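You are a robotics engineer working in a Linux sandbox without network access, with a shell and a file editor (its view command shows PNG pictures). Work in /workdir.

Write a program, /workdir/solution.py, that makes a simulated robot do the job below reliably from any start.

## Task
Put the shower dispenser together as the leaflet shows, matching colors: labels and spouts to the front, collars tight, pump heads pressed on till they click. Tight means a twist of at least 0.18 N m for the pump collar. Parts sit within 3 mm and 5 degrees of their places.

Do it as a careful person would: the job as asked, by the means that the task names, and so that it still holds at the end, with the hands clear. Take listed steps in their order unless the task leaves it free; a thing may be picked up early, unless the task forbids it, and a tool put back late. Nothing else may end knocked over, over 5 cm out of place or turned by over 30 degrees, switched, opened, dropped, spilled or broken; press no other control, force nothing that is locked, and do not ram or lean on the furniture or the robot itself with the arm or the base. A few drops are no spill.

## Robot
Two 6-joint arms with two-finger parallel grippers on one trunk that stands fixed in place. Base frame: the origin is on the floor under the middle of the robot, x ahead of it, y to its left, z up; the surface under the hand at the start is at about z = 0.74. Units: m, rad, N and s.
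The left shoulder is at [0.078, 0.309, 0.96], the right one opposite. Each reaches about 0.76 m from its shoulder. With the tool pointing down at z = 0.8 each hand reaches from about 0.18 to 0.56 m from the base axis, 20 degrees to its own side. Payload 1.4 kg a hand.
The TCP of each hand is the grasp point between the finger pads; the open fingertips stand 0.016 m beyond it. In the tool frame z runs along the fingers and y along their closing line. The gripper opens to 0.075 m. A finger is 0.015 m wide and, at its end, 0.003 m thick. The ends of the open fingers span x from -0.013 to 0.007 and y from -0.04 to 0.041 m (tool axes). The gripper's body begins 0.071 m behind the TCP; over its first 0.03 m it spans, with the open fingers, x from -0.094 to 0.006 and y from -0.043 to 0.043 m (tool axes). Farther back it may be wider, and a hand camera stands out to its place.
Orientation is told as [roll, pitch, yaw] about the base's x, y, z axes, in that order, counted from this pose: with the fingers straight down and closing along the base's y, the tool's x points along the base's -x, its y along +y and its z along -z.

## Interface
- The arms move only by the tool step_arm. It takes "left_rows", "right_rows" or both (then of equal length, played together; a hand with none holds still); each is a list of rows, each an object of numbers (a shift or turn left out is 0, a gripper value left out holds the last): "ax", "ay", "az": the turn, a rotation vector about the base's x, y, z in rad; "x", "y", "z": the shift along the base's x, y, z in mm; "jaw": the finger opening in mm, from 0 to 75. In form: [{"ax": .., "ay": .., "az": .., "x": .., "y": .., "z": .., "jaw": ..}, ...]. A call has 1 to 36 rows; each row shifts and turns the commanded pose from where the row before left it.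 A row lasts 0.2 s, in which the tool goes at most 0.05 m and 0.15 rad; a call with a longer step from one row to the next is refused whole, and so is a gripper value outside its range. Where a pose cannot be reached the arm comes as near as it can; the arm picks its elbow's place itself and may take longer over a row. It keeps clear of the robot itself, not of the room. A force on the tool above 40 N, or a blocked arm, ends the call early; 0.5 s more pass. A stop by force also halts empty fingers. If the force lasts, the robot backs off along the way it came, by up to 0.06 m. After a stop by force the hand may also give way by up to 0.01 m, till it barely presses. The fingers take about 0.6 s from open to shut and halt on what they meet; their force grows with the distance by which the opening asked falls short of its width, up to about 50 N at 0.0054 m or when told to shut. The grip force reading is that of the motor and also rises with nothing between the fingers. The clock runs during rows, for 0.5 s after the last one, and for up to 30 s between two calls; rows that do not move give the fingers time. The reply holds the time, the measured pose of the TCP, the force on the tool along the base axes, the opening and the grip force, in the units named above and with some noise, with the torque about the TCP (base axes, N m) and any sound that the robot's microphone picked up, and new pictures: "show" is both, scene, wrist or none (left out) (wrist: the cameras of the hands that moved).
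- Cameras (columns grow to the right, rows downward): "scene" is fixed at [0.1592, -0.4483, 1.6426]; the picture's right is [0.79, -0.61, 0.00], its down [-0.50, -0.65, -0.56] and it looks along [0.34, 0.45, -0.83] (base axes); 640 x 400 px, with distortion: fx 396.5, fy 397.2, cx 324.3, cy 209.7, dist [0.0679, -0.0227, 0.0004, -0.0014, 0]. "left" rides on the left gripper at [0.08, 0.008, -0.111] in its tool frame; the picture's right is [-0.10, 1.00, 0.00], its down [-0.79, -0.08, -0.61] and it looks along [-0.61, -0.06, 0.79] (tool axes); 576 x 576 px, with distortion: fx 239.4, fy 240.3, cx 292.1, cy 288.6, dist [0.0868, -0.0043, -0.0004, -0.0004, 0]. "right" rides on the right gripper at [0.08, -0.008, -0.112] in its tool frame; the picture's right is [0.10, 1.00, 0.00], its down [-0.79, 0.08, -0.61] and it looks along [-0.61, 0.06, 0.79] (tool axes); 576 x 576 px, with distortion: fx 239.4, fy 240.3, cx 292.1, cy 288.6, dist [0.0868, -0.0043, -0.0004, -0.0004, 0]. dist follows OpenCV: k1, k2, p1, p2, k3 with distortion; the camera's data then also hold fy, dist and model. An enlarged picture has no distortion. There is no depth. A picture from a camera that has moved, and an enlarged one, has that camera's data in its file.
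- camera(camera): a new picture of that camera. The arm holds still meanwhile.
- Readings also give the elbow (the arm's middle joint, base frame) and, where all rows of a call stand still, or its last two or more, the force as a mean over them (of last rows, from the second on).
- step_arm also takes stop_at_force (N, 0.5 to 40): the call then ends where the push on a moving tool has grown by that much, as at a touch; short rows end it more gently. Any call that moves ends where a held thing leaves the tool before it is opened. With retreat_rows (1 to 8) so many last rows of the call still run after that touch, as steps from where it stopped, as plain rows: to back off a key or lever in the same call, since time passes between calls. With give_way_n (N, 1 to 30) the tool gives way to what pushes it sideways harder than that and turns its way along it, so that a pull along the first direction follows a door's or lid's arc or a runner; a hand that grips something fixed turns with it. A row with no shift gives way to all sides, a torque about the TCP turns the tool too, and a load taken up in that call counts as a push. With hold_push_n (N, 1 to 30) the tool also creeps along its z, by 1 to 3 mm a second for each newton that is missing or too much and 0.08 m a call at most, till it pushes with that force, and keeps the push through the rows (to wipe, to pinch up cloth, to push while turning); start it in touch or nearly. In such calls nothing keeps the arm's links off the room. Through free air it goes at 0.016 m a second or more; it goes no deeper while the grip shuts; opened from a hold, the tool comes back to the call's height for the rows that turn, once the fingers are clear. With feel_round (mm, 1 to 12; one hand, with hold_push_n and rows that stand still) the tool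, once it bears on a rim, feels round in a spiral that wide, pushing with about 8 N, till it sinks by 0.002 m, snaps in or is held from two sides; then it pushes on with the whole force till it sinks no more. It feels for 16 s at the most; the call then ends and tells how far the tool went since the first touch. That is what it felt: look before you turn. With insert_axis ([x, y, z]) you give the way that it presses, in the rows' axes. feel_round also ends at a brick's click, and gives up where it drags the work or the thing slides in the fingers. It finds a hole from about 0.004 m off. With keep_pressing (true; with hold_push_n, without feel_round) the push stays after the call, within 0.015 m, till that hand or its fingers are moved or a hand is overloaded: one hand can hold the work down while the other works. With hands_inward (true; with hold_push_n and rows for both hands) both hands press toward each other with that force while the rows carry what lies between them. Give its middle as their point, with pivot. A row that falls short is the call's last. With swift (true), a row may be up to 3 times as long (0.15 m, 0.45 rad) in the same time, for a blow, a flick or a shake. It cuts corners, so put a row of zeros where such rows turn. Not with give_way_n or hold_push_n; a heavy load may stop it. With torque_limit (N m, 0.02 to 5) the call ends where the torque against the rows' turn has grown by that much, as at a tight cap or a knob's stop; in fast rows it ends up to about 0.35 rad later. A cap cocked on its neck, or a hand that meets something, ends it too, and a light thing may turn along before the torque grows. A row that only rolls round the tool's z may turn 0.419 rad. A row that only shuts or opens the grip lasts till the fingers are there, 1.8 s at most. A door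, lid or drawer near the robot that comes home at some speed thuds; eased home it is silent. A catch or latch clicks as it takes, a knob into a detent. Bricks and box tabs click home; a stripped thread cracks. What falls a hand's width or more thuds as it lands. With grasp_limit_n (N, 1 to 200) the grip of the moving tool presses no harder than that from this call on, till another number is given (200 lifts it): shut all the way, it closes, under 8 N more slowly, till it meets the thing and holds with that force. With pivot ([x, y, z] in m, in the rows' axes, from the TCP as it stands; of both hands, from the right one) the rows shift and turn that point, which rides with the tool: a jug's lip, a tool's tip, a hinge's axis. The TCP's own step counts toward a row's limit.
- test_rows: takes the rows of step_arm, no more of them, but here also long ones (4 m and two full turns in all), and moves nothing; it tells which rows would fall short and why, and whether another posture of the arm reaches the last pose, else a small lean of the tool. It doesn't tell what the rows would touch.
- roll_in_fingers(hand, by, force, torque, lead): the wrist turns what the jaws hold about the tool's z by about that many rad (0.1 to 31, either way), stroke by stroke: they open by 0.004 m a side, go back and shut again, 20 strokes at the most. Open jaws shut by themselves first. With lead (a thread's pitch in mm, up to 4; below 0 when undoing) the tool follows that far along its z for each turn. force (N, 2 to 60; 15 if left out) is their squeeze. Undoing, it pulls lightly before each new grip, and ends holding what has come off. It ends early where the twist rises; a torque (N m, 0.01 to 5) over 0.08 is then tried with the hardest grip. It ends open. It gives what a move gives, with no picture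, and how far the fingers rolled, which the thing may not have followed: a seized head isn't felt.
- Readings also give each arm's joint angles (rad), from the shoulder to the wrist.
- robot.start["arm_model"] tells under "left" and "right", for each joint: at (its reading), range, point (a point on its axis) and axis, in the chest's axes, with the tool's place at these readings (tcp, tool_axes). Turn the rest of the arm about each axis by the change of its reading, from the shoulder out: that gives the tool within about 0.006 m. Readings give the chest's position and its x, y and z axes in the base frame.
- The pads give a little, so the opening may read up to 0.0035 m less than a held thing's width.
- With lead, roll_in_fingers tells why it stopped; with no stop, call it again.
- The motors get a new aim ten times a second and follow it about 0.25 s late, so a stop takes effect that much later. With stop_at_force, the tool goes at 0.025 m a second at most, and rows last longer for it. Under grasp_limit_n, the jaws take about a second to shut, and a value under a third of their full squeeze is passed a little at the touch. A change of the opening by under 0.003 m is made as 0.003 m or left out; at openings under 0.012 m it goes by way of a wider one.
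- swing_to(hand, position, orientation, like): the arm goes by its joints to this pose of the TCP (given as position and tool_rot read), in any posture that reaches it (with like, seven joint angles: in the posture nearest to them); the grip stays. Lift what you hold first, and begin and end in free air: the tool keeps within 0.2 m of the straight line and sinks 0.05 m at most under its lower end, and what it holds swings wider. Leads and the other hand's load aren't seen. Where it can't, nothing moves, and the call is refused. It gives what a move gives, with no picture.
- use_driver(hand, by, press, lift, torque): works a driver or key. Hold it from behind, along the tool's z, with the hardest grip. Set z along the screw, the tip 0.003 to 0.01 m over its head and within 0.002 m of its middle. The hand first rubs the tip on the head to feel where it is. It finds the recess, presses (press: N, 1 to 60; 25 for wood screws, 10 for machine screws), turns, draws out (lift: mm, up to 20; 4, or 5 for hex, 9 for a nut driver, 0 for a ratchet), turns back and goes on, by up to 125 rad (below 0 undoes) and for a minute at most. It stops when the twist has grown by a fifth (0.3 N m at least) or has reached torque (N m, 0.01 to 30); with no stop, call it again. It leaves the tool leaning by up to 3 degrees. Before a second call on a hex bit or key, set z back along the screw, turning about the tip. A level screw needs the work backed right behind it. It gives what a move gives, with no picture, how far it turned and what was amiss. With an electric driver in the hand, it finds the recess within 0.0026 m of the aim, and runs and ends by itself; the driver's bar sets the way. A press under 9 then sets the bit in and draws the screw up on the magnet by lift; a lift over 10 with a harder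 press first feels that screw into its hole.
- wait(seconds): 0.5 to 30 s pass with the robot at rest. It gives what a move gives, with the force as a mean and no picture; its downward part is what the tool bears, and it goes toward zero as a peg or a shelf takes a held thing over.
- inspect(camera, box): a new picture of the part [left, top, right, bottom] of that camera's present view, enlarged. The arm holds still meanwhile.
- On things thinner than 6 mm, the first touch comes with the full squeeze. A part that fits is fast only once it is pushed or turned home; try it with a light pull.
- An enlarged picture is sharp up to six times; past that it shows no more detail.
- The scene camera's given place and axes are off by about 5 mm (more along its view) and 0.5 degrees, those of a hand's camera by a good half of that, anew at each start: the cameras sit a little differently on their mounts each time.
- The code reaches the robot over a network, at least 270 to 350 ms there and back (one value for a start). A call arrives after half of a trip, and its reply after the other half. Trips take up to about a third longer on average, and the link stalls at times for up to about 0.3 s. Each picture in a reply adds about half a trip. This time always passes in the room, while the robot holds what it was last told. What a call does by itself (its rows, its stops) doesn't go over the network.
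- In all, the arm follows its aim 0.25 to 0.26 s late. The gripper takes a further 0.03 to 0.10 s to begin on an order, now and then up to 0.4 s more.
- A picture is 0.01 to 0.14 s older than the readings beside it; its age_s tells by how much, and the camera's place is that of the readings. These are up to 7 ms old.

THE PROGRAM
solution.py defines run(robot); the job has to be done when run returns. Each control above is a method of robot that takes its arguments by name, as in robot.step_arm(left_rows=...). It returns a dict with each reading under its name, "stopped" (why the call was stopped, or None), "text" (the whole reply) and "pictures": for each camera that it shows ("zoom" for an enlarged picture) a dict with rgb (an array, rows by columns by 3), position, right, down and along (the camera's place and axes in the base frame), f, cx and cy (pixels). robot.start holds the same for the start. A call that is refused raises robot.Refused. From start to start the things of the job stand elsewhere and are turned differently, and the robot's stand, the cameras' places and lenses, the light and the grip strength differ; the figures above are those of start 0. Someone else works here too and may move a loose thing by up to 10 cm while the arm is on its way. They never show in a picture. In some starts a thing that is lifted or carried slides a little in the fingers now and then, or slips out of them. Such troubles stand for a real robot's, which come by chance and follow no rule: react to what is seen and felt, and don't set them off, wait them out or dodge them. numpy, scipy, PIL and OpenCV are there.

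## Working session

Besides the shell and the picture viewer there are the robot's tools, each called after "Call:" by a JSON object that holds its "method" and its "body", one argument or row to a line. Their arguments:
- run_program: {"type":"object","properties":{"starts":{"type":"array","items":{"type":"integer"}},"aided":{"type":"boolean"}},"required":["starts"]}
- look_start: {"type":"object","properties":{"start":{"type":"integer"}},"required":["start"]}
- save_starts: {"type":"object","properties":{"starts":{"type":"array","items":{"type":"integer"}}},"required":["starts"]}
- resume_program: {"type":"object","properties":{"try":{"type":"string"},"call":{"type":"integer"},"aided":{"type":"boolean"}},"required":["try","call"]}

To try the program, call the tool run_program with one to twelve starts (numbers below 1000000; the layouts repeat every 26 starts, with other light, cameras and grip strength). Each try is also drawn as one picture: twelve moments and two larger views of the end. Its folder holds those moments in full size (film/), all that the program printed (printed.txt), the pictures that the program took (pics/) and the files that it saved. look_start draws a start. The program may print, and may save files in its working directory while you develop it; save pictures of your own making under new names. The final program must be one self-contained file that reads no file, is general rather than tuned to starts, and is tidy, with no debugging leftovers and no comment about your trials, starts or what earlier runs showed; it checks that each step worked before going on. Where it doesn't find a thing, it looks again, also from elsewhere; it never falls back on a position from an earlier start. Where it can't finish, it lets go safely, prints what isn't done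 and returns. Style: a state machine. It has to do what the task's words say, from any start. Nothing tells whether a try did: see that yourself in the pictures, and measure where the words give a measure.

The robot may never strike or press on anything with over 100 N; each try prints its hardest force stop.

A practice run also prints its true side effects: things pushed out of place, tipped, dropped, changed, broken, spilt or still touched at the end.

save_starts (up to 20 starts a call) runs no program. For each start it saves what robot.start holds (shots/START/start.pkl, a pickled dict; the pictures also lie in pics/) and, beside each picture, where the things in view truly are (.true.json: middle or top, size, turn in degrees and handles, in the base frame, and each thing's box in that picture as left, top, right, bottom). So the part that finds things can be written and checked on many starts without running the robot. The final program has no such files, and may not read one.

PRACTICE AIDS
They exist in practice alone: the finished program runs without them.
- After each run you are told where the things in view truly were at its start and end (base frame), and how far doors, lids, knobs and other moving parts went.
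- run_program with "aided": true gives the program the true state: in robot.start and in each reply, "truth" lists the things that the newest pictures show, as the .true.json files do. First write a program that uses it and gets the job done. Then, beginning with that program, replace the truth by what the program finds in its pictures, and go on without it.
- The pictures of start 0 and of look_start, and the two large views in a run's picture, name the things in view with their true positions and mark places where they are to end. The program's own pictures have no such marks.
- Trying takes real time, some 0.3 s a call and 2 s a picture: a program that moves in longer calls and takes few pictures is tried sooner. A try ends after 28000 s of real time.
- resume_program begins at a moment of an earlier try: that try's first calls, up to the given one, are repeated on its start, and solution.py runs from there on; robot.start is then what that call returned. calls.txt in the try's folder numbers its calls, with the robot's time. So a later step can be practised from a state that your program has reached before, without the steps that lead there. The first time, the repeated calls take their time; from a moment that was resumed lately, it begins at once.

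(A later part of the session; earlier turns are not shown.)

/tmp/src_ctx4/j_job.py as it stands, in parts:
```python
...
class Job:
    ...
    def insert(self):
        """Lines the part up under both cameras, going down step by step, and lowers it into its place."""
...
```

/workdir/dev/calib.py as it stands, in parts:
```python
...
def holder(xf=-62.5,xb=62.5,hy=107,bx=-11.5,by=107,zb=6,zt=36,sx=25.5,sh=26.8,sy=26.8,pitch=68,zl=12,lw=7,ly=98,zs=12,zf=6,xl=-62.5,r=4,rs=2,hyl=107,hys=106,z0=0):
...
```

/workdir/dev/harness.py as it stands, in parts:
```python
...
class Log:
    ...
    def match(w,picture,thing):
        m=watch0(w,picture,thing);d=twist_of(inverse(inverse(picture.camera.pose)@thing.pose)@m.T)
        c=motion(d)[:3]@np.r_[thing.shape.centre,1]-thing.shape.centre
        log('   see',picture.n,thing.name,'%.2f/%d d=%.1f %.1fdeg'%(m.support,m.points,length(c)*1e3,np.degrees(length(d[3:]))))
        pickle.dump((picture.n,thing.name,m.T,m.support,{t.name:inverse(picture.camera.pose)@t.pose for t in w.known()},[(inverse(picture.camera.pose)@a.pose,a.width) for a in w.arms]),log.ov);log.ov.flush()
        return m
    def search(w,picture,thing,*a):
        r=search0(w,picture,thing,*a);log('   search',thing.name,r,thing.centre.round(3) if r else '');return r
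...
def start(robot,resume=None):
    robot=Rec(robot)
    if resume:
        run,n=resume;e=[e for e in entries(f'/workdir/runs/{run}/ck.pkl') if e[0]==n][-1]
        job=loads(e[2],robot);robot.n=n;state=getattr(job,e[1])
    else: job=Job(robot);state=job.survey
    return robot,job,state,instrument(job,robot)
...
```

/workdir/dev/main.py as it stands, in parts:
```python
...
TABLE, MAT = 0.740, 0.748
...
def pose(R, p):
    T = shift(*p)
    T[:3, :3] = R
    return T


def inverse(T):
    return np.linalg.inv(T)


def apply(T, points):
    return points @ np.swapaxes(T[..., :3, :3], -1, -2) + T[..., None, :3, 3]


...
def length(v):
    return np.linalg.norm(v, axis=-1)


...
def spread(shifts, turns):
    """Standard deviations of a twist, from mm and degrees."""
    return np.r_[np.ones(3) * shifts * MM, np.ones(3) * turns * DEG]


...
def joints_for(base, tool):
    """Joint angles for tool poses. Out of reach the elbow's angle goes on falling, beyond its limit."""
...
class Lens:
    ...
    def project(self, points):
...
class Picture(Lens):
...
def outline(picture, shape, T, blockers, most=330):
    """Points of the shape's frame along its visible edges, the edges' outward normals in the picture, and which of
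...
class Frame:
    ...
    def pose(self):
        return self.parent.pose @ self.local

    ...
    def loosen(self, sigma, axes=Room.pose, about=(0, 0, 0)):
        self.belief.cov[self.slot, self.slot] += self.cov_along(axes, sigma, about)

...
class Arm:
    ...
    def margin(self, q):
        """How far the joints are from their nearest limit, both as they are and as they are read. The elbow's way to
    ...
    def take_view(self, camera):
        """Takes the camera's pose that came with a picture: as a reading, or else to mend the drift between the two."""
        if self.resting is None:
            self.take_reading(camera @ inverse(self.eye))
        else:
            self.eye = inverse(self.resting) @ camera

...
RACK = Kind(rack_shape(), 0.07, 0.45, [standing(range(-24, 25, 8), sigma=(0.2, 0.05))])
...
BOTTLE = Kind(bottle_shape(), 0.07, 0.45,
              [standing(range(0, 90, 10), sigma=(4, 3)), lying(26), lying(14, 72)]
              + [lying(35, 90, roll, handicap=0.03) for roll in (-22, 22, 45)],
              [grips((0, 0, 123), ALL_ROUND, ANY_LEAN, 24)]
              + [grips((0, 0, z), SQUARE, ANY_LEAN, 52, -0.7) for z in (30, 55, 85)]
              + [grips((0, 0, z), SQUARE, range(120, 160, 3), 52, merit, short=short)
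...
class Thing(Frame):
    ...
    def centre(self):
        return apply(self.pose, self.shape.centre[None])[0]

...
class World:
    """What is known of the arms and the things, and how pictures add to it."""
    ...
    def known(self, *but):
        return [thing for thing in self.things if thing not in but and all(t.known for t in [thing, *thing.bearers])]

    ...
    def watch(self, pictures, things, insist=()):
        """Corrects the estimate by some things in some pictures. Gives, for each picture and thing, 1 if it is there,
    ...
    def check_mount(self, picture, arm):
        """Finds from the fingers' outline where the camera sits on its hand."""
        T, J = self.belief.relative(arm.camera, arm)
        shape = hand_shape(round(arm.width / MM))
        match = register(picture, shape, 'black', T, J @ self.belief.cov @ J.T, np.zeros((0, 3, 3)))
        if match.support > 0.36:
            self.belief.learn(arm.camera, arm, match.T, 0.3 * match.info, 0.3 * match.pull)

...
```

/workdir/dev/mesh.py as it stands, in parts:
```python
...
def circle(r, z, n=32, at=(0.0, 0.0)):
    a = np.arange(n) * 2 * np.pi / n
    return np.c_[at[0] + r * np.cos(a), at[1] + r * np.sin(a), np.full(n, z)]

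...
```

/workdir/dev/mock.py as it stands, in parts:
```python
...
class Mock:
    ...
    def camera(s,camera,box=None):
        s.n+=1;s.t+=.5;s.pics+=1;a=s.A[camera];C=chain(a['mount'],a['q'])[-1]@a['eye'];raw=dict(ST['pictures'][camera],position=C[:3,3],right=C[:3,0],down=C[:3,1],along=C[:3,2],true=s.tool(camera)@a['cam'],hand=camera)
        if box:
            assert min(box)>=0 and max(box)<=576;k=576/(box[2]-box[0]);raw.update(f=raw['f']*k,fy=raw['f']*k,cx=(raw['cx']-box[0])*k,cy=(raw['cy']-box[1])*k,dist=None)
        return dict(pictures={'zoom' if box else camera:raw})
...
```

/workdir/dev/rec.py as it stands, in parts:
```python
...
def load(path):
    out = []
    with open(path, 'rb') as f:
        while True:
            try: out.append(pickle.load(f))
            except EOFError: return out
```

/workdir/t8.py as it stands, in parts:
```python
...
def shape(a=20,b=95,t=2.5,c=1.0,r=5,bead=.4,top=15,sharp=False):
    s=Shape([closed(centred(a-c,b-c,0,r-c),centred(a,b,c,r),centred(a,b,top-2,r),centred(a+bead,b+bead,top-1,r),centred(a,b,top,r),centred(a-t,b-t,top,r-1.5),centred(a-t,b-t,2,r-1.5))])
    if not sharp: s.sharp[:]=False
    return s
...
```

View /workdir/v/ends.png

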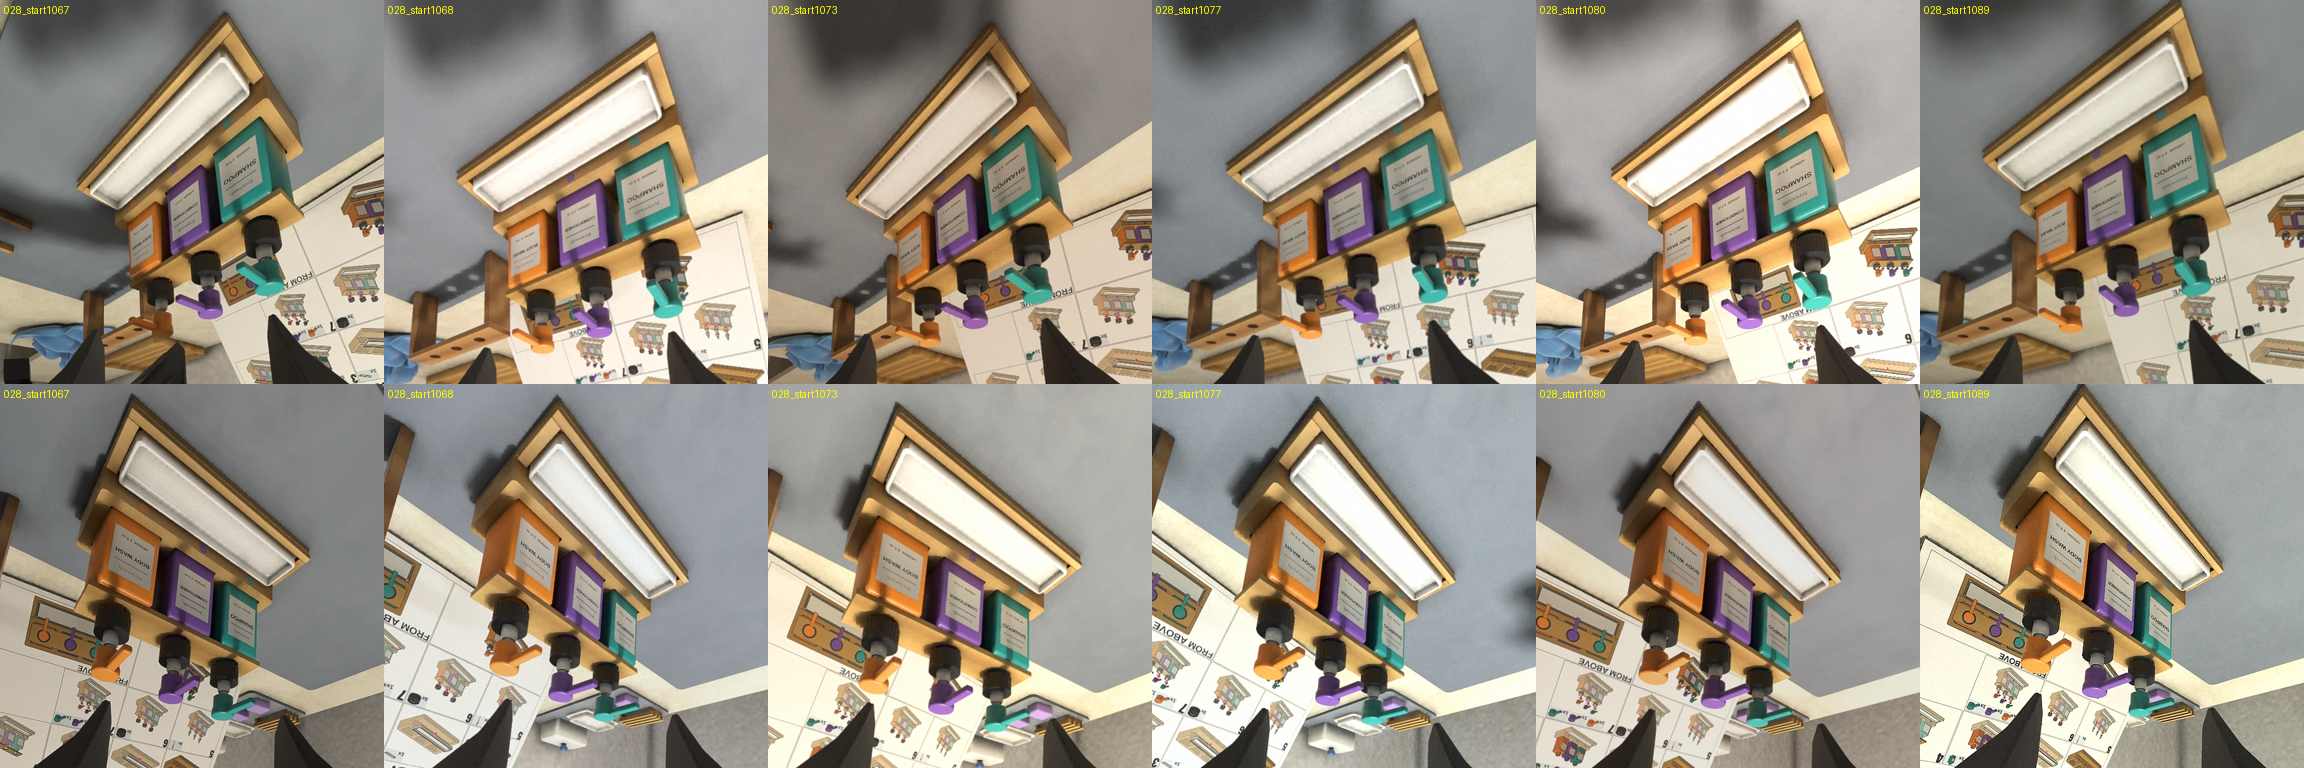

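View /workdir/v/sheet.png

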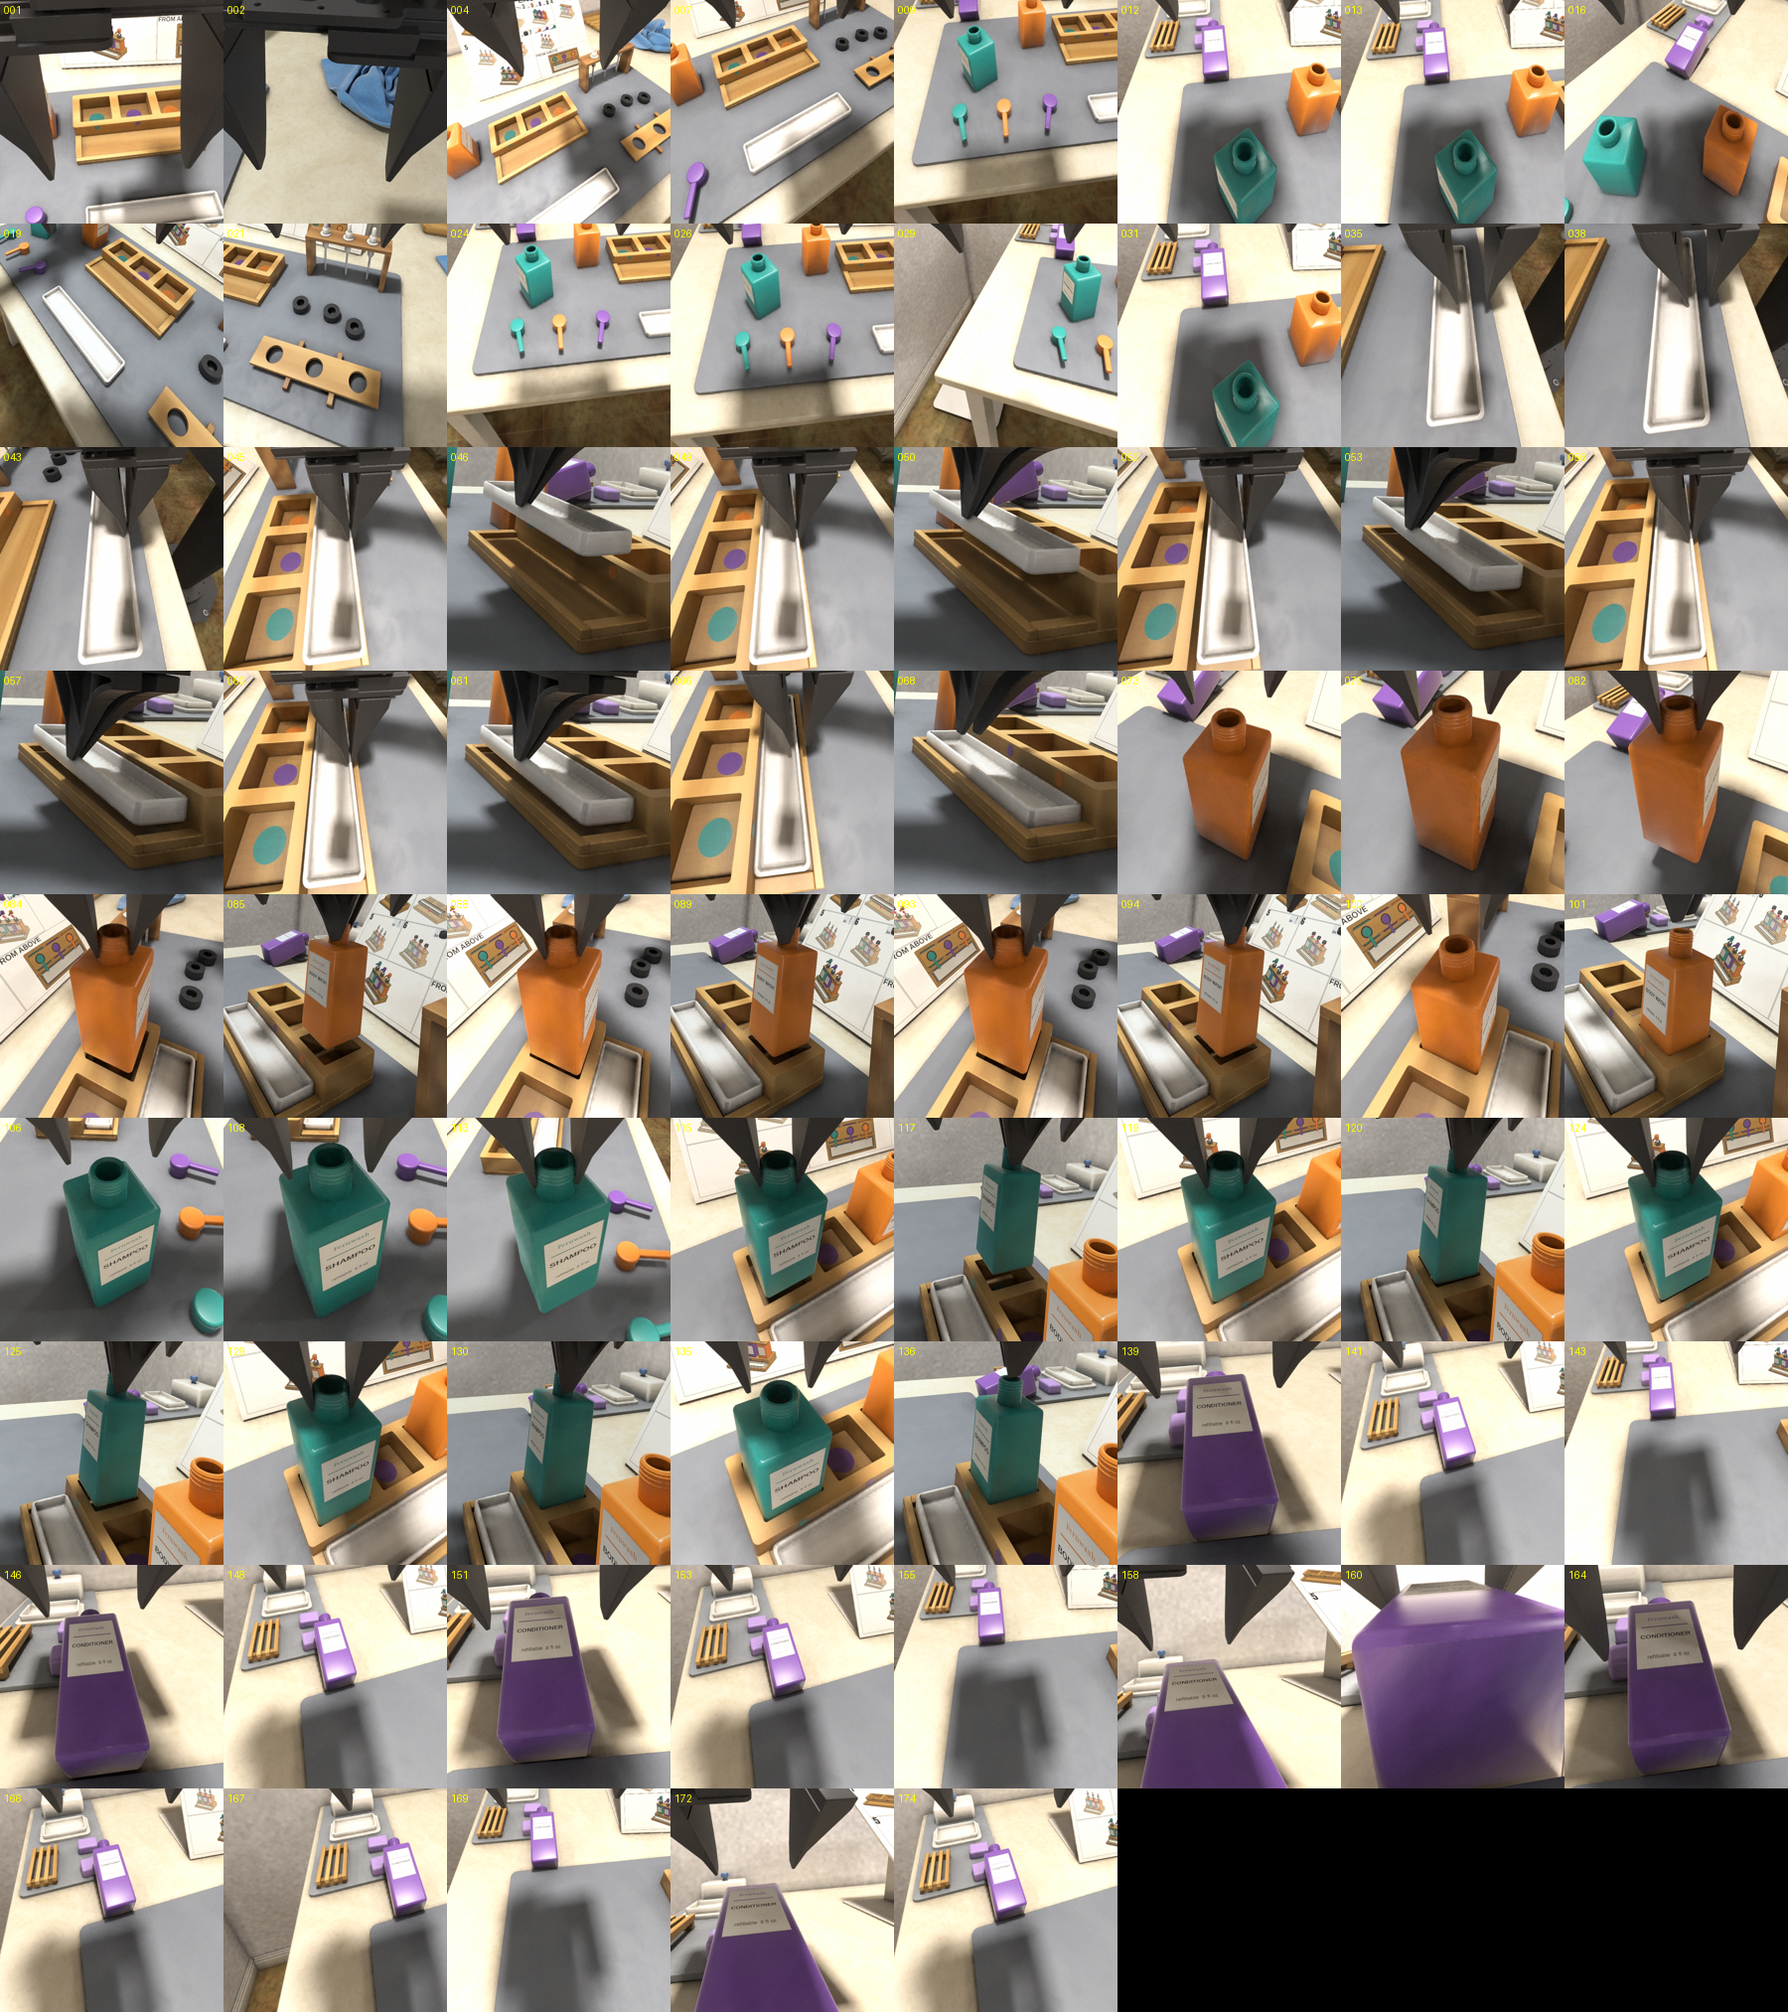

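```bash
cd /workdir; cat dev/lab1054.py | head -40; sed -n 110,285p src/c_vision.py; cat runs/028_start1068/pics/139_zoom.json
```

```text
import sys,json;sys.path.insert(0,'/workdir/dev')
from harness import *
from PIL import Image
ys,zs=np.arange(-26,26.1,1.0),np.arange(0,106.1,1.0)
G=np.stack([np.full((len(zs),len(ys)),-26.),*np.meshgrid(ys,zs)],-1)*MM
def pic(n):
    b=f'/workdir/runs/025_start1054/pics/{n:03d}_zoom';raw=json.load(open(b+'.json'));raw['rgb']=np.array(Image.open(b+'.png').convert('RGB'));return Picture(raw,None)
# corners of a face in the 300 px sheet (turned by 180 degrees), and where they are on the bottle
def by_corners(p,pts,obj):
    uv=(p.size-1)-np.array(pts,float)*p.size/300
    K=np.array([[p.f[0],0,p.c[0]],[0,p.f[1],p.c[1]],[0,0,1]]);ok,r,t=cv2.solvePnP(np.array(obj,float)*MM,uv,K,None,flags=cv2.SOLVEPNP_SQPNP)
    return pose(cv2.Rodrigues(r)[0],t[:,0])
C={149:([(94,104),(167,101),(99,299),(200,299),(130,80)],[(-26,26,104),(-26,-26,104),(-26,26,18),(-26,-26,18),(-12,0,129)]),
151:([(72,84),(163,77),(67,299),(210,299),(116,56)],[(-26,26,104),(-26,-26,104),(-26,26,30),(-26,-26,30),(-12,0,129)]),
156:([(68,99),(159,92),(66,299),(206,299),(110,68)],[(-26,26,104),(-26,-26,104),(-26,26,32),(-26,-26,32),(-12,0,129)]),
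159:([(70,132),(146,125),(70,299),(182,299),(107,108)],[(-26,26,104),(-26,-26,104),(-26,26,35),(-26,-26,35),(-12,0,129)]),
160:([(108,68),(149,80),(196,66),(112,186),(146,215),(160,42)],[(-26,26,104),(-26,-26,104),(26,-26,104),(-26,26,0),(-26,-26,0),(0,0,129)]),
163:([(110,72),(153,86),(200,70),(106,198),(142,226),(160,46)],[(-26,26,104),(-26,-26,104),(26,-26,104),(-26,26,0),(-26,-26,0),(0,0,129)]),
175:([(106,88),(150,108),(199,86),(102,190),(138,218),(154,56)],[(-26,26,104),(-26,-26,104),(26,-26,104),(-26,26,28),(-26,-26,28),(0,0,129)]),
190:([(176,143),(213,160),(262,139),(168,258),(202,282),(222,112)],[(-26,26,104),(-26,-26,104),(26,-26,104),(-26,26,28),(-26,-26,28),(0,0,129)]),
201:([(186,56),(250,72),(190,160),(244,186),(250,26)],[(-26,26,104),(-26,-26,104),(-26,26,28),(-26,-26,28),(0,0,129)])}
out=[];ims=[]
for n,(pts,obj) in C.items():
    p=pic(n);T=by_corners(p,pts,obj);m=register(p,BOTTLE.shape,'purple',T,np.diag(spread(3,2)**2),np.zeros((0,3,3)));T=m.T
    for k in range(4):
        F=T@turn(Z,k*np.pi/2);P=apply(F,G.reshape(-1,3));cos=unit(P)@F[:3,X]
        if cos.max()<.2: continue
        uv=p.project(P);seen=(p.inside(uv)&(cos>.1)).reshape(len(zs),len(ys));uv=uv.reshape(len(zs),len(ys),2)
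        if n>=160 and k==1: seen[:55 if n<170 else 75]=False
        if n>=175: seen[:30]=False
        d=dict(run='1054',n=n,name='purple bottle',k=k,label=k==1,cos=float(np.median(cos)),sup=m.support,rgb=sample(p.rgb,uv).astype(np.uint8),like=sample(p.likeness('purple'),uv),seen=seen,px=0);out.append(d)
        ims.append(np.vstack([np.dstack([d['like']*255]*3).astype(np.uint8),d['rgb']])*np.vstack([seen,seen])[...,None])
        g=lambda Z_:[d['like'][z,26+y] for y in(-14,0,14) for z in Z_ if seen[z,26+y]]
        on,off=g((50,60,70,80,89)),g((12,22,33,99));print(n,k,'sup %.2f'%m.support,'on %.2f/%d off %.2f/%d'%(np.mean(on or [9]),len(on),np.mean(off or [9]),len(off)))
pickle.dump(out,open('/workdir/dev/lab1054.pkl','wb'));cv2.imwrite('/workdir/v/a.png',cv2.resize(np.hstack(ims)[::-1],None,fx=2.4,fy=2.4)[...,::-1])
    beyond = 3 * (P + np.c_[normal, np.zeros(len(P))] * 0.7 * MM)
    return apply(inverse(T), P), normal, rim[edge] & ~hidden(beyond, itself)


def edges_near(picture, tint, uv, normal, rim, reach):
    """For each point, the offsets along its normal of the edges that could be the thing's, and their worth."""
    steps = np.arange(-reach - 3, reach + 4)
    along = normal[:, ::-1] * [-1, 1]
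    grid = (uv[:, None, None] + normal[:, None, None] * steps[:, None, None]
            + along[:, None, None] * np.array([-2.0, -1.0, 0.0, 1.0, 2.0])[:, None])
    patch = sample(picture.rgb, grid)
    colour = patch.mean(2)
    slope = length(colour[:, 2:] - colour[:, :-2])
    before, here, after = slope[:, 1:-3], slope[:, 2:-2], slope[:, 3:-1]
    log = np.log(patch + 10)
    across = ((log[:, 4:-2] - log[:, 2:-4]).mean(2) ** 2).sum(2) / 4
    skewed = ((log[:, 3:-3, 3:] - log[:, 3:-3, :2]).mean(2) ** 2).sum(2) / 9
    worth = ((here >= before) & (here > after)) * across / (across + 3 * skewed + 0.035 ** 2)
    like = sample(picture.likeness(tint), grid[:, :, 2])
    inner, outer = like[:, :-6], like[:, 6:]
    if tint in HUES:
        strongest = worth.max(1)
        worth *= np.where(rim[:, None], 0.1 + inner * (0.9 - 0.25 * outer), 0.1 + 0.7 * np.maximum(inner, outer))
        # A glossy side goes pale towards its edge; the colour deeper inside then speaks for it.
        depths = length(uv.std(0)) * np.array([[0.06], [0.15], [0.3], [0.5], [0.8]])
        deep = sample(picture.likeness(tint), uv[:, None] - normal[:, None] * depths)
        worth *= np.maximum(0.75 * deep.max(1) * strongest / (worth.max(1) + 1e-6), 1)[:, None]
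    else:
        worth *= 0.25 + 0.75 * inner
    if tint == 'black':
        worth *= np.where(rim[:, None] & (colour[:, 5:-1] < colour[:, 1:-5]).all(2), 0.4, 1.0)
    offsets = steps[3:-3] + np.clip(0.5 * (before - after) / np.minimum(before - 2 * here + after, -1e-9), -0.5, 0.5)
    best = np.argsort(-worth, 1)[:, :6 if reach > 8 else 3]
    return np.take_along_axis(offsets, best, 1), np.take_along_axis(worth, best, 1)


@dataclass
class Match:
    """What a picture says of a pose T: the cost of a twist d from it is d' info d / 2 - pull' d. Support is the share
    of the outline that was found."""
    T: np.ndarray
    info: np.ndarray = None
    pull: np.ndarray = None
    support: float = 0.0
    points: int = 0


def register(picture, shape, tint, T, cov, blockers):
    """Matches a shape's edges to the picture, from many guesses drawn round T with the covariance cov. It allows for
    two flaws of the shape, being a little too fat and too large, so its size says little of how far it is."""
    root = np.linalg.cholesky(cov + 1e-12 * np.eye(6))
    random = np.random.default_rng(0)
    z, scatter = np.zeros(6), np.eye(6)
    for guesses in (70, 12, 1):
        here = T @ motion(root @ z)
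        points, normal, rim = outline(picture, shape, here, blockers)
        if len(points) < 12:
            return Match(T)
        P = apply(here, points)
        uv = picture.project(P)
        gain = np.stack([((picture.project(P + 1e-5 * a) - uv) * normal).sum(1) for a in here[:3, :3].T], 1) / 1e-5
        J = np.c_[gain, np.cross(points, gain)]
        A = J @ root
        doubt = np.percentile(np.sqrt(((A @ scatter) * A).sum(1)), 80)
        blur = picture.f[0] / np.median(P[:, Z]) * 0.2 * MM
        fine = max(0.9, blur)
        offsets, worth = edges_near(picture, tint, uv, normal, rim, int(min(2.8 * doubt + 2 * fine + 1, 70)))
        offsets += (A @ z)[:, None]
        share = min(1.0, 25 / len(points))
        trials = z + random.standard_normal((guesses, 6)) @ np.linalg.cholesky(scatter).T
        trials[0] = z
        for width in np.geomspace(max(fine, 0.45 * doubt), fine, 7):
            near = worth * np.exp(-0.5 * ((offsets - (trials @ A.T)[..., None]) / width) ** 2)
            total = near.sum(2) + 1e-12
            target = (near * offsets).sum(2) / total
            weight = total / (total + 0.2) * share / (0.12 + blur ** 2 + 0.25 * (width - fine) ** 2)
            H = (A.T * weight[:, None]) @ A + np.eye(6)
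            trials = np.linalg.solve(H, ((weight * target) @ A)[..., None])[..., 0]
        count = np.where(rim, 1.0, 0.3)
        count /= (np.abs(normal @ normal.T) ** 8 @ count + 0.15 * count.sum())
        support = near.max(2) @ count / count.sum()
        k = np.argmax(support - 0.006 * (trials ** 2).sum(1))
        misses, z = target[k] - A @ z, trials[k]
        scatter = np.linalg.inv(np.eye(6) + (H[k] - np.eye(6)) * (0.004 if guesses > 12 else 0.1))
    outward = points - points.mean(0)
    flaws = np.c_[0.7 * blur * rim, 0.2 * MM * (gain * outward).sum(1) / length(outward).mean()]
    w = weight[k]
    weighted = (J.T - J.T * w @ flaws @ np.linalg.solve(flaws.T * w @ flaws + np.eye(2), flaws.T)) * w
    return Match(here, weighted @ J, weighted @ misses, support[k], len(points))


class Chart:
    """A picture as seen from above: how much it shows of a tint on level planes, and where it shows anything."""

    def __init__(self, picture, tint, bodies, allowed):
        self.picture, self.allowed, self.eye = picture, allowed, picture.camera.pose[:3, 3]
        self.view = inverse(picture.camera.pose)
        free = np.ones(picture.rgb.shape[:2], np.uint8)
        for T, shape in bodies:
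            for P in (apply(self.view @ T, piece) for piece in shape.pieces):
                if P[:, Z].min() > 0.02:
                    cv2.fillConvexPoly(free, cv2.convexHull(np.int32(np.clip(picture.project(P), -9999, 9999))), 0)
        self.maps = np.dstack([picture.contrast(tint), cv2.erode(free, np.ones((5, 5), np.uint8))]).astype(np.float32)

    def plane(self, xs, ys, height):
        places = np.stack([*np.meshgrid(xs, ys), np.full((len(ys), len(xs)), height)], -1)
        P = apply(self.view, places)
        uv = self.picture.project(P)
        values, free = cv2.split(sample(self.maps, uv))
        seen = free * (self.picture.inside(uv) & (P[..., Z] > 0.05) & self.allowed(places))
        return places, values * seen, seen

    def spots(self, middle, radius, height, size):
        """The places round a point, at a height, where there is a spot of about this size."""
        step = 0.004
        steps = np.arange(-radius - size, radius + size, step)
        places, values, seen = self.plane(middle[X] + steps, middle[Y] + steps, height)
        narrow, wide = (cv2.GaussianBlur(values, (0, 0), s / step) / (cv2.GaussianBlur(seen, (0, 0), s / step) + 0.02)
                        for s in (0.3 * size, 0.9 * size))
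        spot = (narrow - wide) * seen
        peak = (spot > 0.05) & (spot == cv2.dilate(spot, np.ones((7, 7), np.uint8)))
        peak &= length((places - middle)[..., :2]) < radius
        return places[peak][np.argsort(-spot[peak])[:5]]

    def overlay(self, shape, poses, play):
        """Slides the silhouettes of a shape at poses of one place by up to play metres. Gives for each how well it
        stands out where it does so best, and the pose that has it there."""
        centre = apply(poses, shape.centre[None]).mean((0, 1))
        rays = [apply(poses, piece) - self.eye for piece in shape.pieces]
        eye = self.eye - centre
        flat = [(eye - ray * eye[Z] / np.minimum(ray[..., Z:], -0.03))[..., :2] for ray in rays]
        rim = min(0.25 * shape.radius, 0.008)
        half, cell = 40, (max(np.abs(f).max() for f in flat) + rim) / 40
        slack = int(play / cell)
        steps = np.arange(-half - slack, half + slack + 1) * cell
        _, values, seen = self.plane(centre[X] + steps, centre[Y] + steps, centre[Z])
        band = cv2.getStructuringElement(cv2.MORPH_ELLIPSE, (2 * max(1, round(rim / cell)) + 1,) * 2)
        found = []
        for k, T in enumerate(poses):
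            mask = np.zeros((2 * half + 1,) * 2, np.float32)
            for corners in flat:
                cv2.fillConvexPoly(mask, cv2.convexHull(np.int32((corners[k] / cell + half) * 16)), 1, shift=4)
            inner, inner_seen, outer, outer_seen = (cv2.matchTemplate(image, part / max(part.sum(), 1), cv2.TM_CCORR)
                                                    for part in (mask, cv2.dilate(mask, band) - mask)
                                                    for image in (values, seen))
            score = inner / (inner_seen + 1e-3) - outer / (outer_seen + 1e-3)
            _, best, _, place = cv2.minMaxLoc(score * ramp(inner_seen, 0.25, 1) ** 0.4 * ramp(outer_seen, 0.2, 0.5))
            found.append((best, shift(*(np.array(place) - slack) * cell) @ T))
        return found

    def trace(self, shape, poses, radius):
        """Like overlay, but for a flat thing that is as bright as the table: it goes by how well the plan of the shape
        follows edges, both lengthways and across."""
        def slopes(image):
            return np.dstack([cv2.Sobel(image, cv2.CV_32F, 1, 0), cv2.Sobel(image, cv2.CV_32F, 0, 1)]) / 8

        centre, cell = apply(poses, shape.centre[None]).mean((0, 1)), 0.0015
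        half, slack = int(shape.radius / cell) + 3, int(radius / cell)
        steps = np.arange(-half - slack, half + slack + 1) * cell
        _, values, seen = self.plane(centre[X] + steps, centre[Y] + steps, centre[Z])
        slope = slopes(values) * cv2.erode(seen, np.ones((3, 3), np.uint8))[..., None]
        found = []
        for T in poses:
            mask, axes = np.zeros((2 * half + 1,) * 2, np.float32), np.float32(turn(Z, yaw_of(T))[:2, :2])
            for piece in shape.pieces:
                corners = (apply(T, piece) - centre)[:, :2] / cell + half
                cv2.fillConvexPoly(mask, cv2.convexHull(np.int32(corners * 16)), 1, shift=4)
            edges, sides, score = cv2.split((slope @ axes) ** 2), cv2.split((slopes(mask) @ axes) ** 2), 1
            for edge, other, side in zip(edges, edges[::-1], sides):
                worth = cv2.dilate(edge / (edge + 3 * other + 0.035 ** 2), np.ones((3, 3), np.uint8))
                score = score * cv2.matchTemplate(worth, side / side.sum(), cv2.TM_CCORR)
            _, best, _, place = cv2.minMaxLoc(score)
            found.append((best, shift(*(np.array(place) - slack) * cell) @ T))
        return found


{"position": [0.504, 0.4568, 0.8943], "right": [0.0249, 0.9955, 0.0908], "down": [0.2072, -0.094, 0.9738], "along": [0.978, -0.0055, -0.2086], "f": 584.6, "cx": 314.4, "cy": 515.4, "age_s": 0.032}
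```

```bash
cd /workdir; cat > dev/lean.py <<'EOF'
import sys,json,glob;sys.path.insert(0,'/workdir/dev')
from harness import *
from PIL import Image
np.set_printoptions(precision=3)
def raw(run,n,kind='zoom'):
    b=f'/workdir/runs/{run}/pics/{n:03d}_{kind}';r=json.load(open(b+'.json'));r['rgb']=np.array(Image.open(b+'.png').convert('RGB'));return r
def numbers(run): return sorted(int(os.path.basename(p).split('_')[0]) for p in glob.glob(f'/workdir/runs/{run}/pics/*_zoom.png'))
def world(run):
    s=int(run.split('start')[1]);st=pickle.load(open(f'/workdir/shots/{s}/start.pkl','rb'));w=World(st);return w
def take(w,run,n,arm=None):
    r=raw(run,n);R=Picture(r,None).read
    if arm is None: arm=min(w.arms,key=lambda a:(a.margin(joints_for(a.mount,R@inverse(a.eye)))<-.1,abs(joints_for(a.mount,R@inverse(a.eye))[4])+.5*abs(joints_for(a.mount,R@inverse(a.eye))[0])))
    p=Picture(r,arm.camera);arm.command=joints_for(arm.mount,p.read@inverse(arm.eye));arm.resting=None;arm.take_view(p.read);p.n=n
    ray=p.camera.pose[:3,:3]@np.r_[(p.size/2-p.c)/p.f,1];mid=p.camera.pose[:3,3]+ray*(MAT+.02-p.camera.pose[2,3])/ray[2];mid[2]=MAT
    return p,arm,mid
def survey(run,last):
    w=world(run)
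    for k,n in enumerate([n for n in numbers(run) if n<=last]):
        p,arm,mid=take(w,run,n,w.arms[k] if k<2 else None)
        if k<2: w.check_mount(p,arm);continue
        if not w.holder.known: w.search(p,w.holder,mid,.23);continue
        w.watch([p],[t for t in w.known() if length(t.centre-mid)<.27])
        for t in w.bottles+w.heads+[w.rack]:
            if not t.known and (t.kind is RACK)==(arm.side<0) and w.search(p,t,mid,.18): print(n,'found',t.name,t.centre,'%.0f'%np.degrees(t.tilt))
    return w
def say(T): return '%s tilt %.0f head %.0f roll %.0f'%(apply(T,BOTTLE.shape.centre[None])[0],np.degrees(np.arccos(T[2,2])),np.degrees(np.arctan2(T[1,2],T[0,2])),(np.degrees(np.arctan2(T[2,1],-T[2,0]))+45)%90-45)
def draw(p,T,col=(255,255,0),im=None):
    im=p.rgb.astype(np.uint8).copy() if im is None else im;pts,_,_=outline(p,BOTTLE.shape,T,np.zeros((0,3,3)))
    for u in p.project(apply(T,pts)): cv2.circle(im,(int(u[0]),int(u[1])),1,col,-1)
    return im
EOF
cat > /tmp/l1.py <<'EOF'
import sys;sys.path.insert(0,'/workdir/dev')
from lean import *
run='028_start1068';w=survey(run,31);b=w.bottles[1];left=w.arms[0];print(b.known,say(b.pose));ims=[]
for t in w.things:
    if t not in(w.holder,w.rack,b): t.known=False
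mg=World.match_guess
def guess(w,p,t,T,rest):
    m=mg(w,p,t,T,rest);print('      guess rest',[r is rest for r in BOTTLE.rests].index(True),'%.2f/%d'%(m.support,m.points),say(p.camera.pose@m.T));return m
World.match_guess=guess
for n in [n for n in numbers(run) if 139<=n<=200]:
    p,arm,mid=take(w,run,n,left);d=length(p.camera.pose[:3,3]-[.665,.451,.785])
    if d>.28:
        b.known=False;print(n,'far',w.search(p,b,mid,.18),say(b.pose));ims.append(draw(p,inverse(p.camera.pose)@b.pose))
    else:
        b.known=True;im=draw(p,inverse(p.camera.pose)@b.pose,(255,0,0));b.loosen(spread([2,2,.1],[.1,.1,2]),about=b.shape.centre);m=w.match(p,b);r=w.watch([p],[b],[b]);print(n,'near %.2f/%d'%(m.support,m.points),r,say(b.pose));ims.append(draw(p,inverse(p.camera.pose)@m.T,im=im))
ims=[cv2.resize(i[::-1,::-1],(300,300),interpolation=cv2.INTER_AREA) for i in ims];ims+=[ims[0]*0]*(-len(ims)%6)
cv2.imwrite('/workdir/v/a.png',np.vstack([np.hstack(ims[i:i+6]) for i in range(0,len(ims),6)])[...,::-1])
EOF
ls shots | tr '\n' ' '
```

```text
0 1 10 11 12 2 26 27 28 29 3 30 31 32 34 35 36 37 38 4 5 52 53 54 55 56 57 58 6 60 7 8 9 
```

Call:
{"method": "save_starts", "body": {
  "starts": [1068,1089,23,1077]
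}}

```text
shots/1068: start.pkl, pics/000_scene.true.json, pics/000_right.true.json, pics/000_left.true.json
shots/1089: start.pkl, pics/000_scene.true.json, pics/000_right.true.json, pics/000_left.true.json
shots/23: start.pkl, pics/000_scene.true.json, pics/000_right.true.json, pics/000_left.true.json
shots/1077: start.pkl, pics/000_scene.true.json, pics/000_right.true.json, pics/000_left.true.json
```

```bash
cd /workdir; python3 /tmp/l1.py; python3 - <<'EOF'
import json
for s in(1068,1089):
    d=json.load(open(f'/workdir/shots/{s}/pics/000_scene.true.json'))
    for t in (d if isinstance(d,list) else d.get('things',d)):
        if 'condit' in str(t): print(t)
EOF
```

```text
7 found purple head [0.315 0.302 0.76 ] 0
9 found teal bottle [0.409 0.417 0.811] 0
9 found orange bottle [0.497 0.297 0.812] 1
9 found teal head [0.316 0.446 0.76 ] 0
9 found orange head [0.316 0.376 0.76 ] 0
21 found rack [ 0.548 -0.131  0.807] 0
False [0.    0.    0.065] tilt 0 head 0 roll 0
139 near 0.00/0 [[-0.]] [0.    0.    0.065] tilt 0 head 0 roll 0
      guess rest 2 0.59/213 [0.665 0.45  0.776] tilt 67 head 2 roll 2
      guess rest 1 0.51/197 [0.678 0.447 0.775] tilt 80 head -0 roll -4
141 far True [0.664 0.449 0.775] tilt 66 head 2 roll 2
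      guess rest 2 0.35/218 [0.645 0.453 0.778] tilt 71 head -179 roll 0
      guess rest 0 0.25/220 [0.637 0.456 0.813] tilt 1 head 45 roll -31
      guess rest 0 0.30/222 [0.637 0.454 0.815] tilt 1 head 27 roll -23
      guess rest 2 0.22/249 [0.599 0.454 0.768] tilt 57 head -176 roll -4
      guess rest 1 0.24/145 [0.665 0.469 0.76 ] tilt 100 head 16 roll 4
      guess rest 1 0.29/174 [0.6   0.452 0.761] tilt 103 head -0 roll -0
      guess rest 4 0.14/206 [0.668 0.456 0.781] tilt 100 head -178 roll 4
143 far False [0.664 0.449 0.775] tilt 66 head 2 roll 2
146 near 0.30/438 [[-1.]] [0.664 0.449 0.775] tilt 66 head 2 roll 2
      guess rest 2 0.60/197 [0.69  0.444 0.754] tilt 65 head 2 roll 3
      guess rest 2 0.25/261 [0.65  0.451 0.773] tilt 74 head 177 roll 4
148 far False [0.664 0.449 0.775] tilt 66 head 2 roll 2
151 near 0.25/439 [[-1.]] [0.664 0.449 0.775] tilt 66 head 2 roll 2
      guess rest 2 0.59/203 [0.686 0.444 0.757] tilt 65 head 3 roll 2
153 far False [0.664 0.449 0.775] tilt 66 head 2 roll 2
      guess rest 2 0.38/223 [0.643 0.453 0.779] tilt 69 head -179 roll -0
      guess rest 0 0.32/223 [0.639 0.455 0.814] tilt 3 head 15 roll -12
      guess rest 0 0.26/229 [0.63  0.46  0.819] tilt 3 head 161 roll 42
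      guess rest 2 0.41/214 [0.646 0.453 0.777] tilt 84 head -179 roll 0
      guess rest 1 0.21/154 [0.66  0.476 0.765] tilt 98 head 24 roll 2
      guess rest 1 0.30/190 [0.618 0.453 0.772] tilt 79 head 1 roll 0
      guess rest 5 0.08/149 [0.652 0.467 0.771] tilt 101 head 23 roll 42
155 far False [0.664 0.449 0.775] tilt 66 head 2 roll 2
158 near 0.25/326 [[-1.]] [0.664 0.449 0.775] tilt 66 head 2 roll 2
160 near 0.23/517 [[-1.]] [0.664 0.449 0.775] tilt 66 head 2 roll 2
164 near 0.20/472 [[-1.]] [0.664 0.449 0.775] tilt 66 head 2 roll 2
      guess rest 2 0.59/201 [0.687 0.444 0.756] tilt 65 head 3 roll 2
      guess rest 2 0.58/202 [0.687 0.444 0.755] tilt 65 head 3 roll 2
166 far False [0.664 0.449 0.775] tilt 66 head 2 roll 2
      guess rest 2 0.60/219 [0.663 0.45  0.776] tilt 67 head 2 roll 1
      guess rest 2 0.58/203 [0.687 0.444 0.755] tilt 65 head 3 roll 2
      guess rest 0 0.28/269 [0.641 0.45  0.803] tilt 3 head 100 roll -10
      guess rest 0 0.31/266 [0.646 0.451 0.798] tilt 5 head 81 roll 9
167 far False [0.664 0.449 0.775] tilt 66 head 2 roll 2
      guess rest 0 0.30/223 [0.639 0.455 0.812] tilt 1 head 85 roll 11
      guess rest 2 0.33/223 [0.635 0.453 0.78 ] tilt 78 head -179 roll -1
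      guess rest 0 0.26/229 [0.63  0.46  0.818] tilt 2 head 156 roll -43
      guess rest 2 0.24/251 [0.59  0.452 0.768] tilt 65 head 180 roll 1
      guess rest 1 0.18/161 [0.664 0.469 0.761] tilt 91 head 17 roll 2
      guess rest 1 0.28/187 [0.622 0.453 0.772] tilt 84 head 1 roll 1
169 far False [0.664 0.449 0.775] tilt 66 head 2 roll 2
172 near 0.27/327 [[-1.]] [0.664 0.449 0.775] tilt 66 head 2 roll 2
      guess rest 2 0.61/213 [0.664 0.45  0.776] tilt 67 head 2 roll 1
      guess rest 2 0.19/259 [0.648 0.459 0.774] tilt 71 head -162 roll 4
174 far True [0.663 0.449 0.775] tilt 67 head 2 roll 2
      guess rest 0 0.32/228 [0.639 0.453 0.812] tilt 3 head 15 roll -13
      guess rest 2 0.32/222 [0.636 0.453 0.777] tilt 79 head -179 roll -1
      guess rest 0 0.29/227 [0.631 0.456 0.816] tilt 3 head 165 roll 26
      guess rest 2 0.25/254 [0.583 0.452 0.77 ] tilt 67 head 180 roll 0
      guess rest 1 0.23/194 [0.61  0.452 0.769] tilt 83 head 1 roll -1
      guess rest 1 0.20/156 [0.66  0.474 0.762] tilt 98 head 23 roll 2
176 far False [0.663 0.449 0.775] tilt 67 head 2 roll 2
179 near 0.26/461 [[-1.]] [0.663 0.449 0.775] tilt 67 head 2 roll 2
      guess rest 2 0.57/195 [0.689 0.444 0.754] tilt 65 head 2 roll 2
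      guess rest 5 0.14/198 [0.658 0.464 0.766] tilt 96 head 29 roll 35
181 far False [0.663 0.449 0.775] tilt 67 head 2 roll 2
      guess rest 2 0.32/218 [0.635 0.453 0.779] tilt 79 head -178 roll -1
      guess rest 0 0.33/221 [0.64  0.454 0.813] tilt 3 head 21 roll -19
      guess rest 0 0.28/224 [0.631 0.459 0.815] tilt 2 head 146 roll -35
      guess rest 2 0.30/236 [0.615 0.452 0.753] tilt 56 head 180 roll -0
      guess rest 1 0.29/176 [0.6   0.453 0.762] tilt 103 head -0 roll -0
      guess rest 1 0.17/159 [0.665 0.47  0.76 ] tilt 91 head 17 roll 1
183 far False [0.663 0.449 0.775] tilt 67 head 2 roll 2
186 near 0.26/306 [[-1.]] [0.663 0.449 0.775] tilt 67 head 2 roll 2
      guess rest 2 0.58/195 [0.69  0.443 0.754] tilt 65 head 3 roll 2
      guess rest 2 0.21/260 [0.646 0.457 0.765] tilt 63 head -162 roll 2
      guess rest 0 0.31/260 [0.644 0.449 0.801] tilt 5 head 106 roll -17
      guess rest 1 0.16/189 [0.667 0.469 0.759] tilt 98 head 25 roll -9
      guess rest 2 0.25/309 [0.607 0.448 0.762] tilt 57 head 172 roll 7
      guess rest 0 0.29/264 [0.639 0.448 0.807] tilt 4 head 127 roll -37
      guess rest 5 0.16/199 [0.659 0.464 0.765] tilt 95 head 30 roll 35
188 far False [0.663 0.449 0.775] tilt 67 head 2 roll 2
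      guess rest 0 0.32/232 [0.626 0.454 0.813] tilt 1 head 61 roll 32
      guess rest 0 0.36/229 [0.63  0.453 0.804] tilt 3 head 165 roll 16
      guess rest 0 0.31/222 [0.648 0.453 0.803] tilt 6 head 7 roll -6
      guess rest 0 0.29/229 [0.639 0.455 0.814] tilt 3 head 21 roll -16
      guess rest 2 0.38/227 [0.644 0.453 0.778] tilt 69 head -180 roll 0
      guess rest 2 0.43/225 [0.635 0.453 0.782] tilt 91 head -178 roll -2
      guess rest 4 0.28/205 [0.678 0.454 0.773] tilt 98 head -180 roll 2
      guess rest 5 0.22/207 [0.669 0.462 0.778] tilt 84 head 180 roll -43
190 far False [0.663 0.449 0.775] tilt 67 head 2 roll 2
193 near 0.24/314 [[-1.]] [0.663 0.449 0.775] tilt 67 head 2 roll 2
195 near 0.29/487 [[-1.]] [0.663 0.449 0.775] tilt 67 head 2 roll 2
199 near 0.11/357 [[-1.]] [0.663 0.449 0.775] tilt 67 head 2 roll 2
{'name': 'square conditioner bottle', 'centre': [0.665, 0.451, 0.785], 'size': [0.052, 0.052, 0.129], 'yaw': -89.0, 'tilt': 70, 'foot_top_z': [0.739, 0.831], 'box': [171, 263, 229, 314]}
{'name': 'square conditioner bottle', 'centre': [0.661, 0.27, 0.794], 'size': [0.052, 0.052, 0.129], 'yaw': -173.0, 'tilt': 65, 'foot_top_z': [0.738, 0.851], 'box': [292, 101, 348, 146]}
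```

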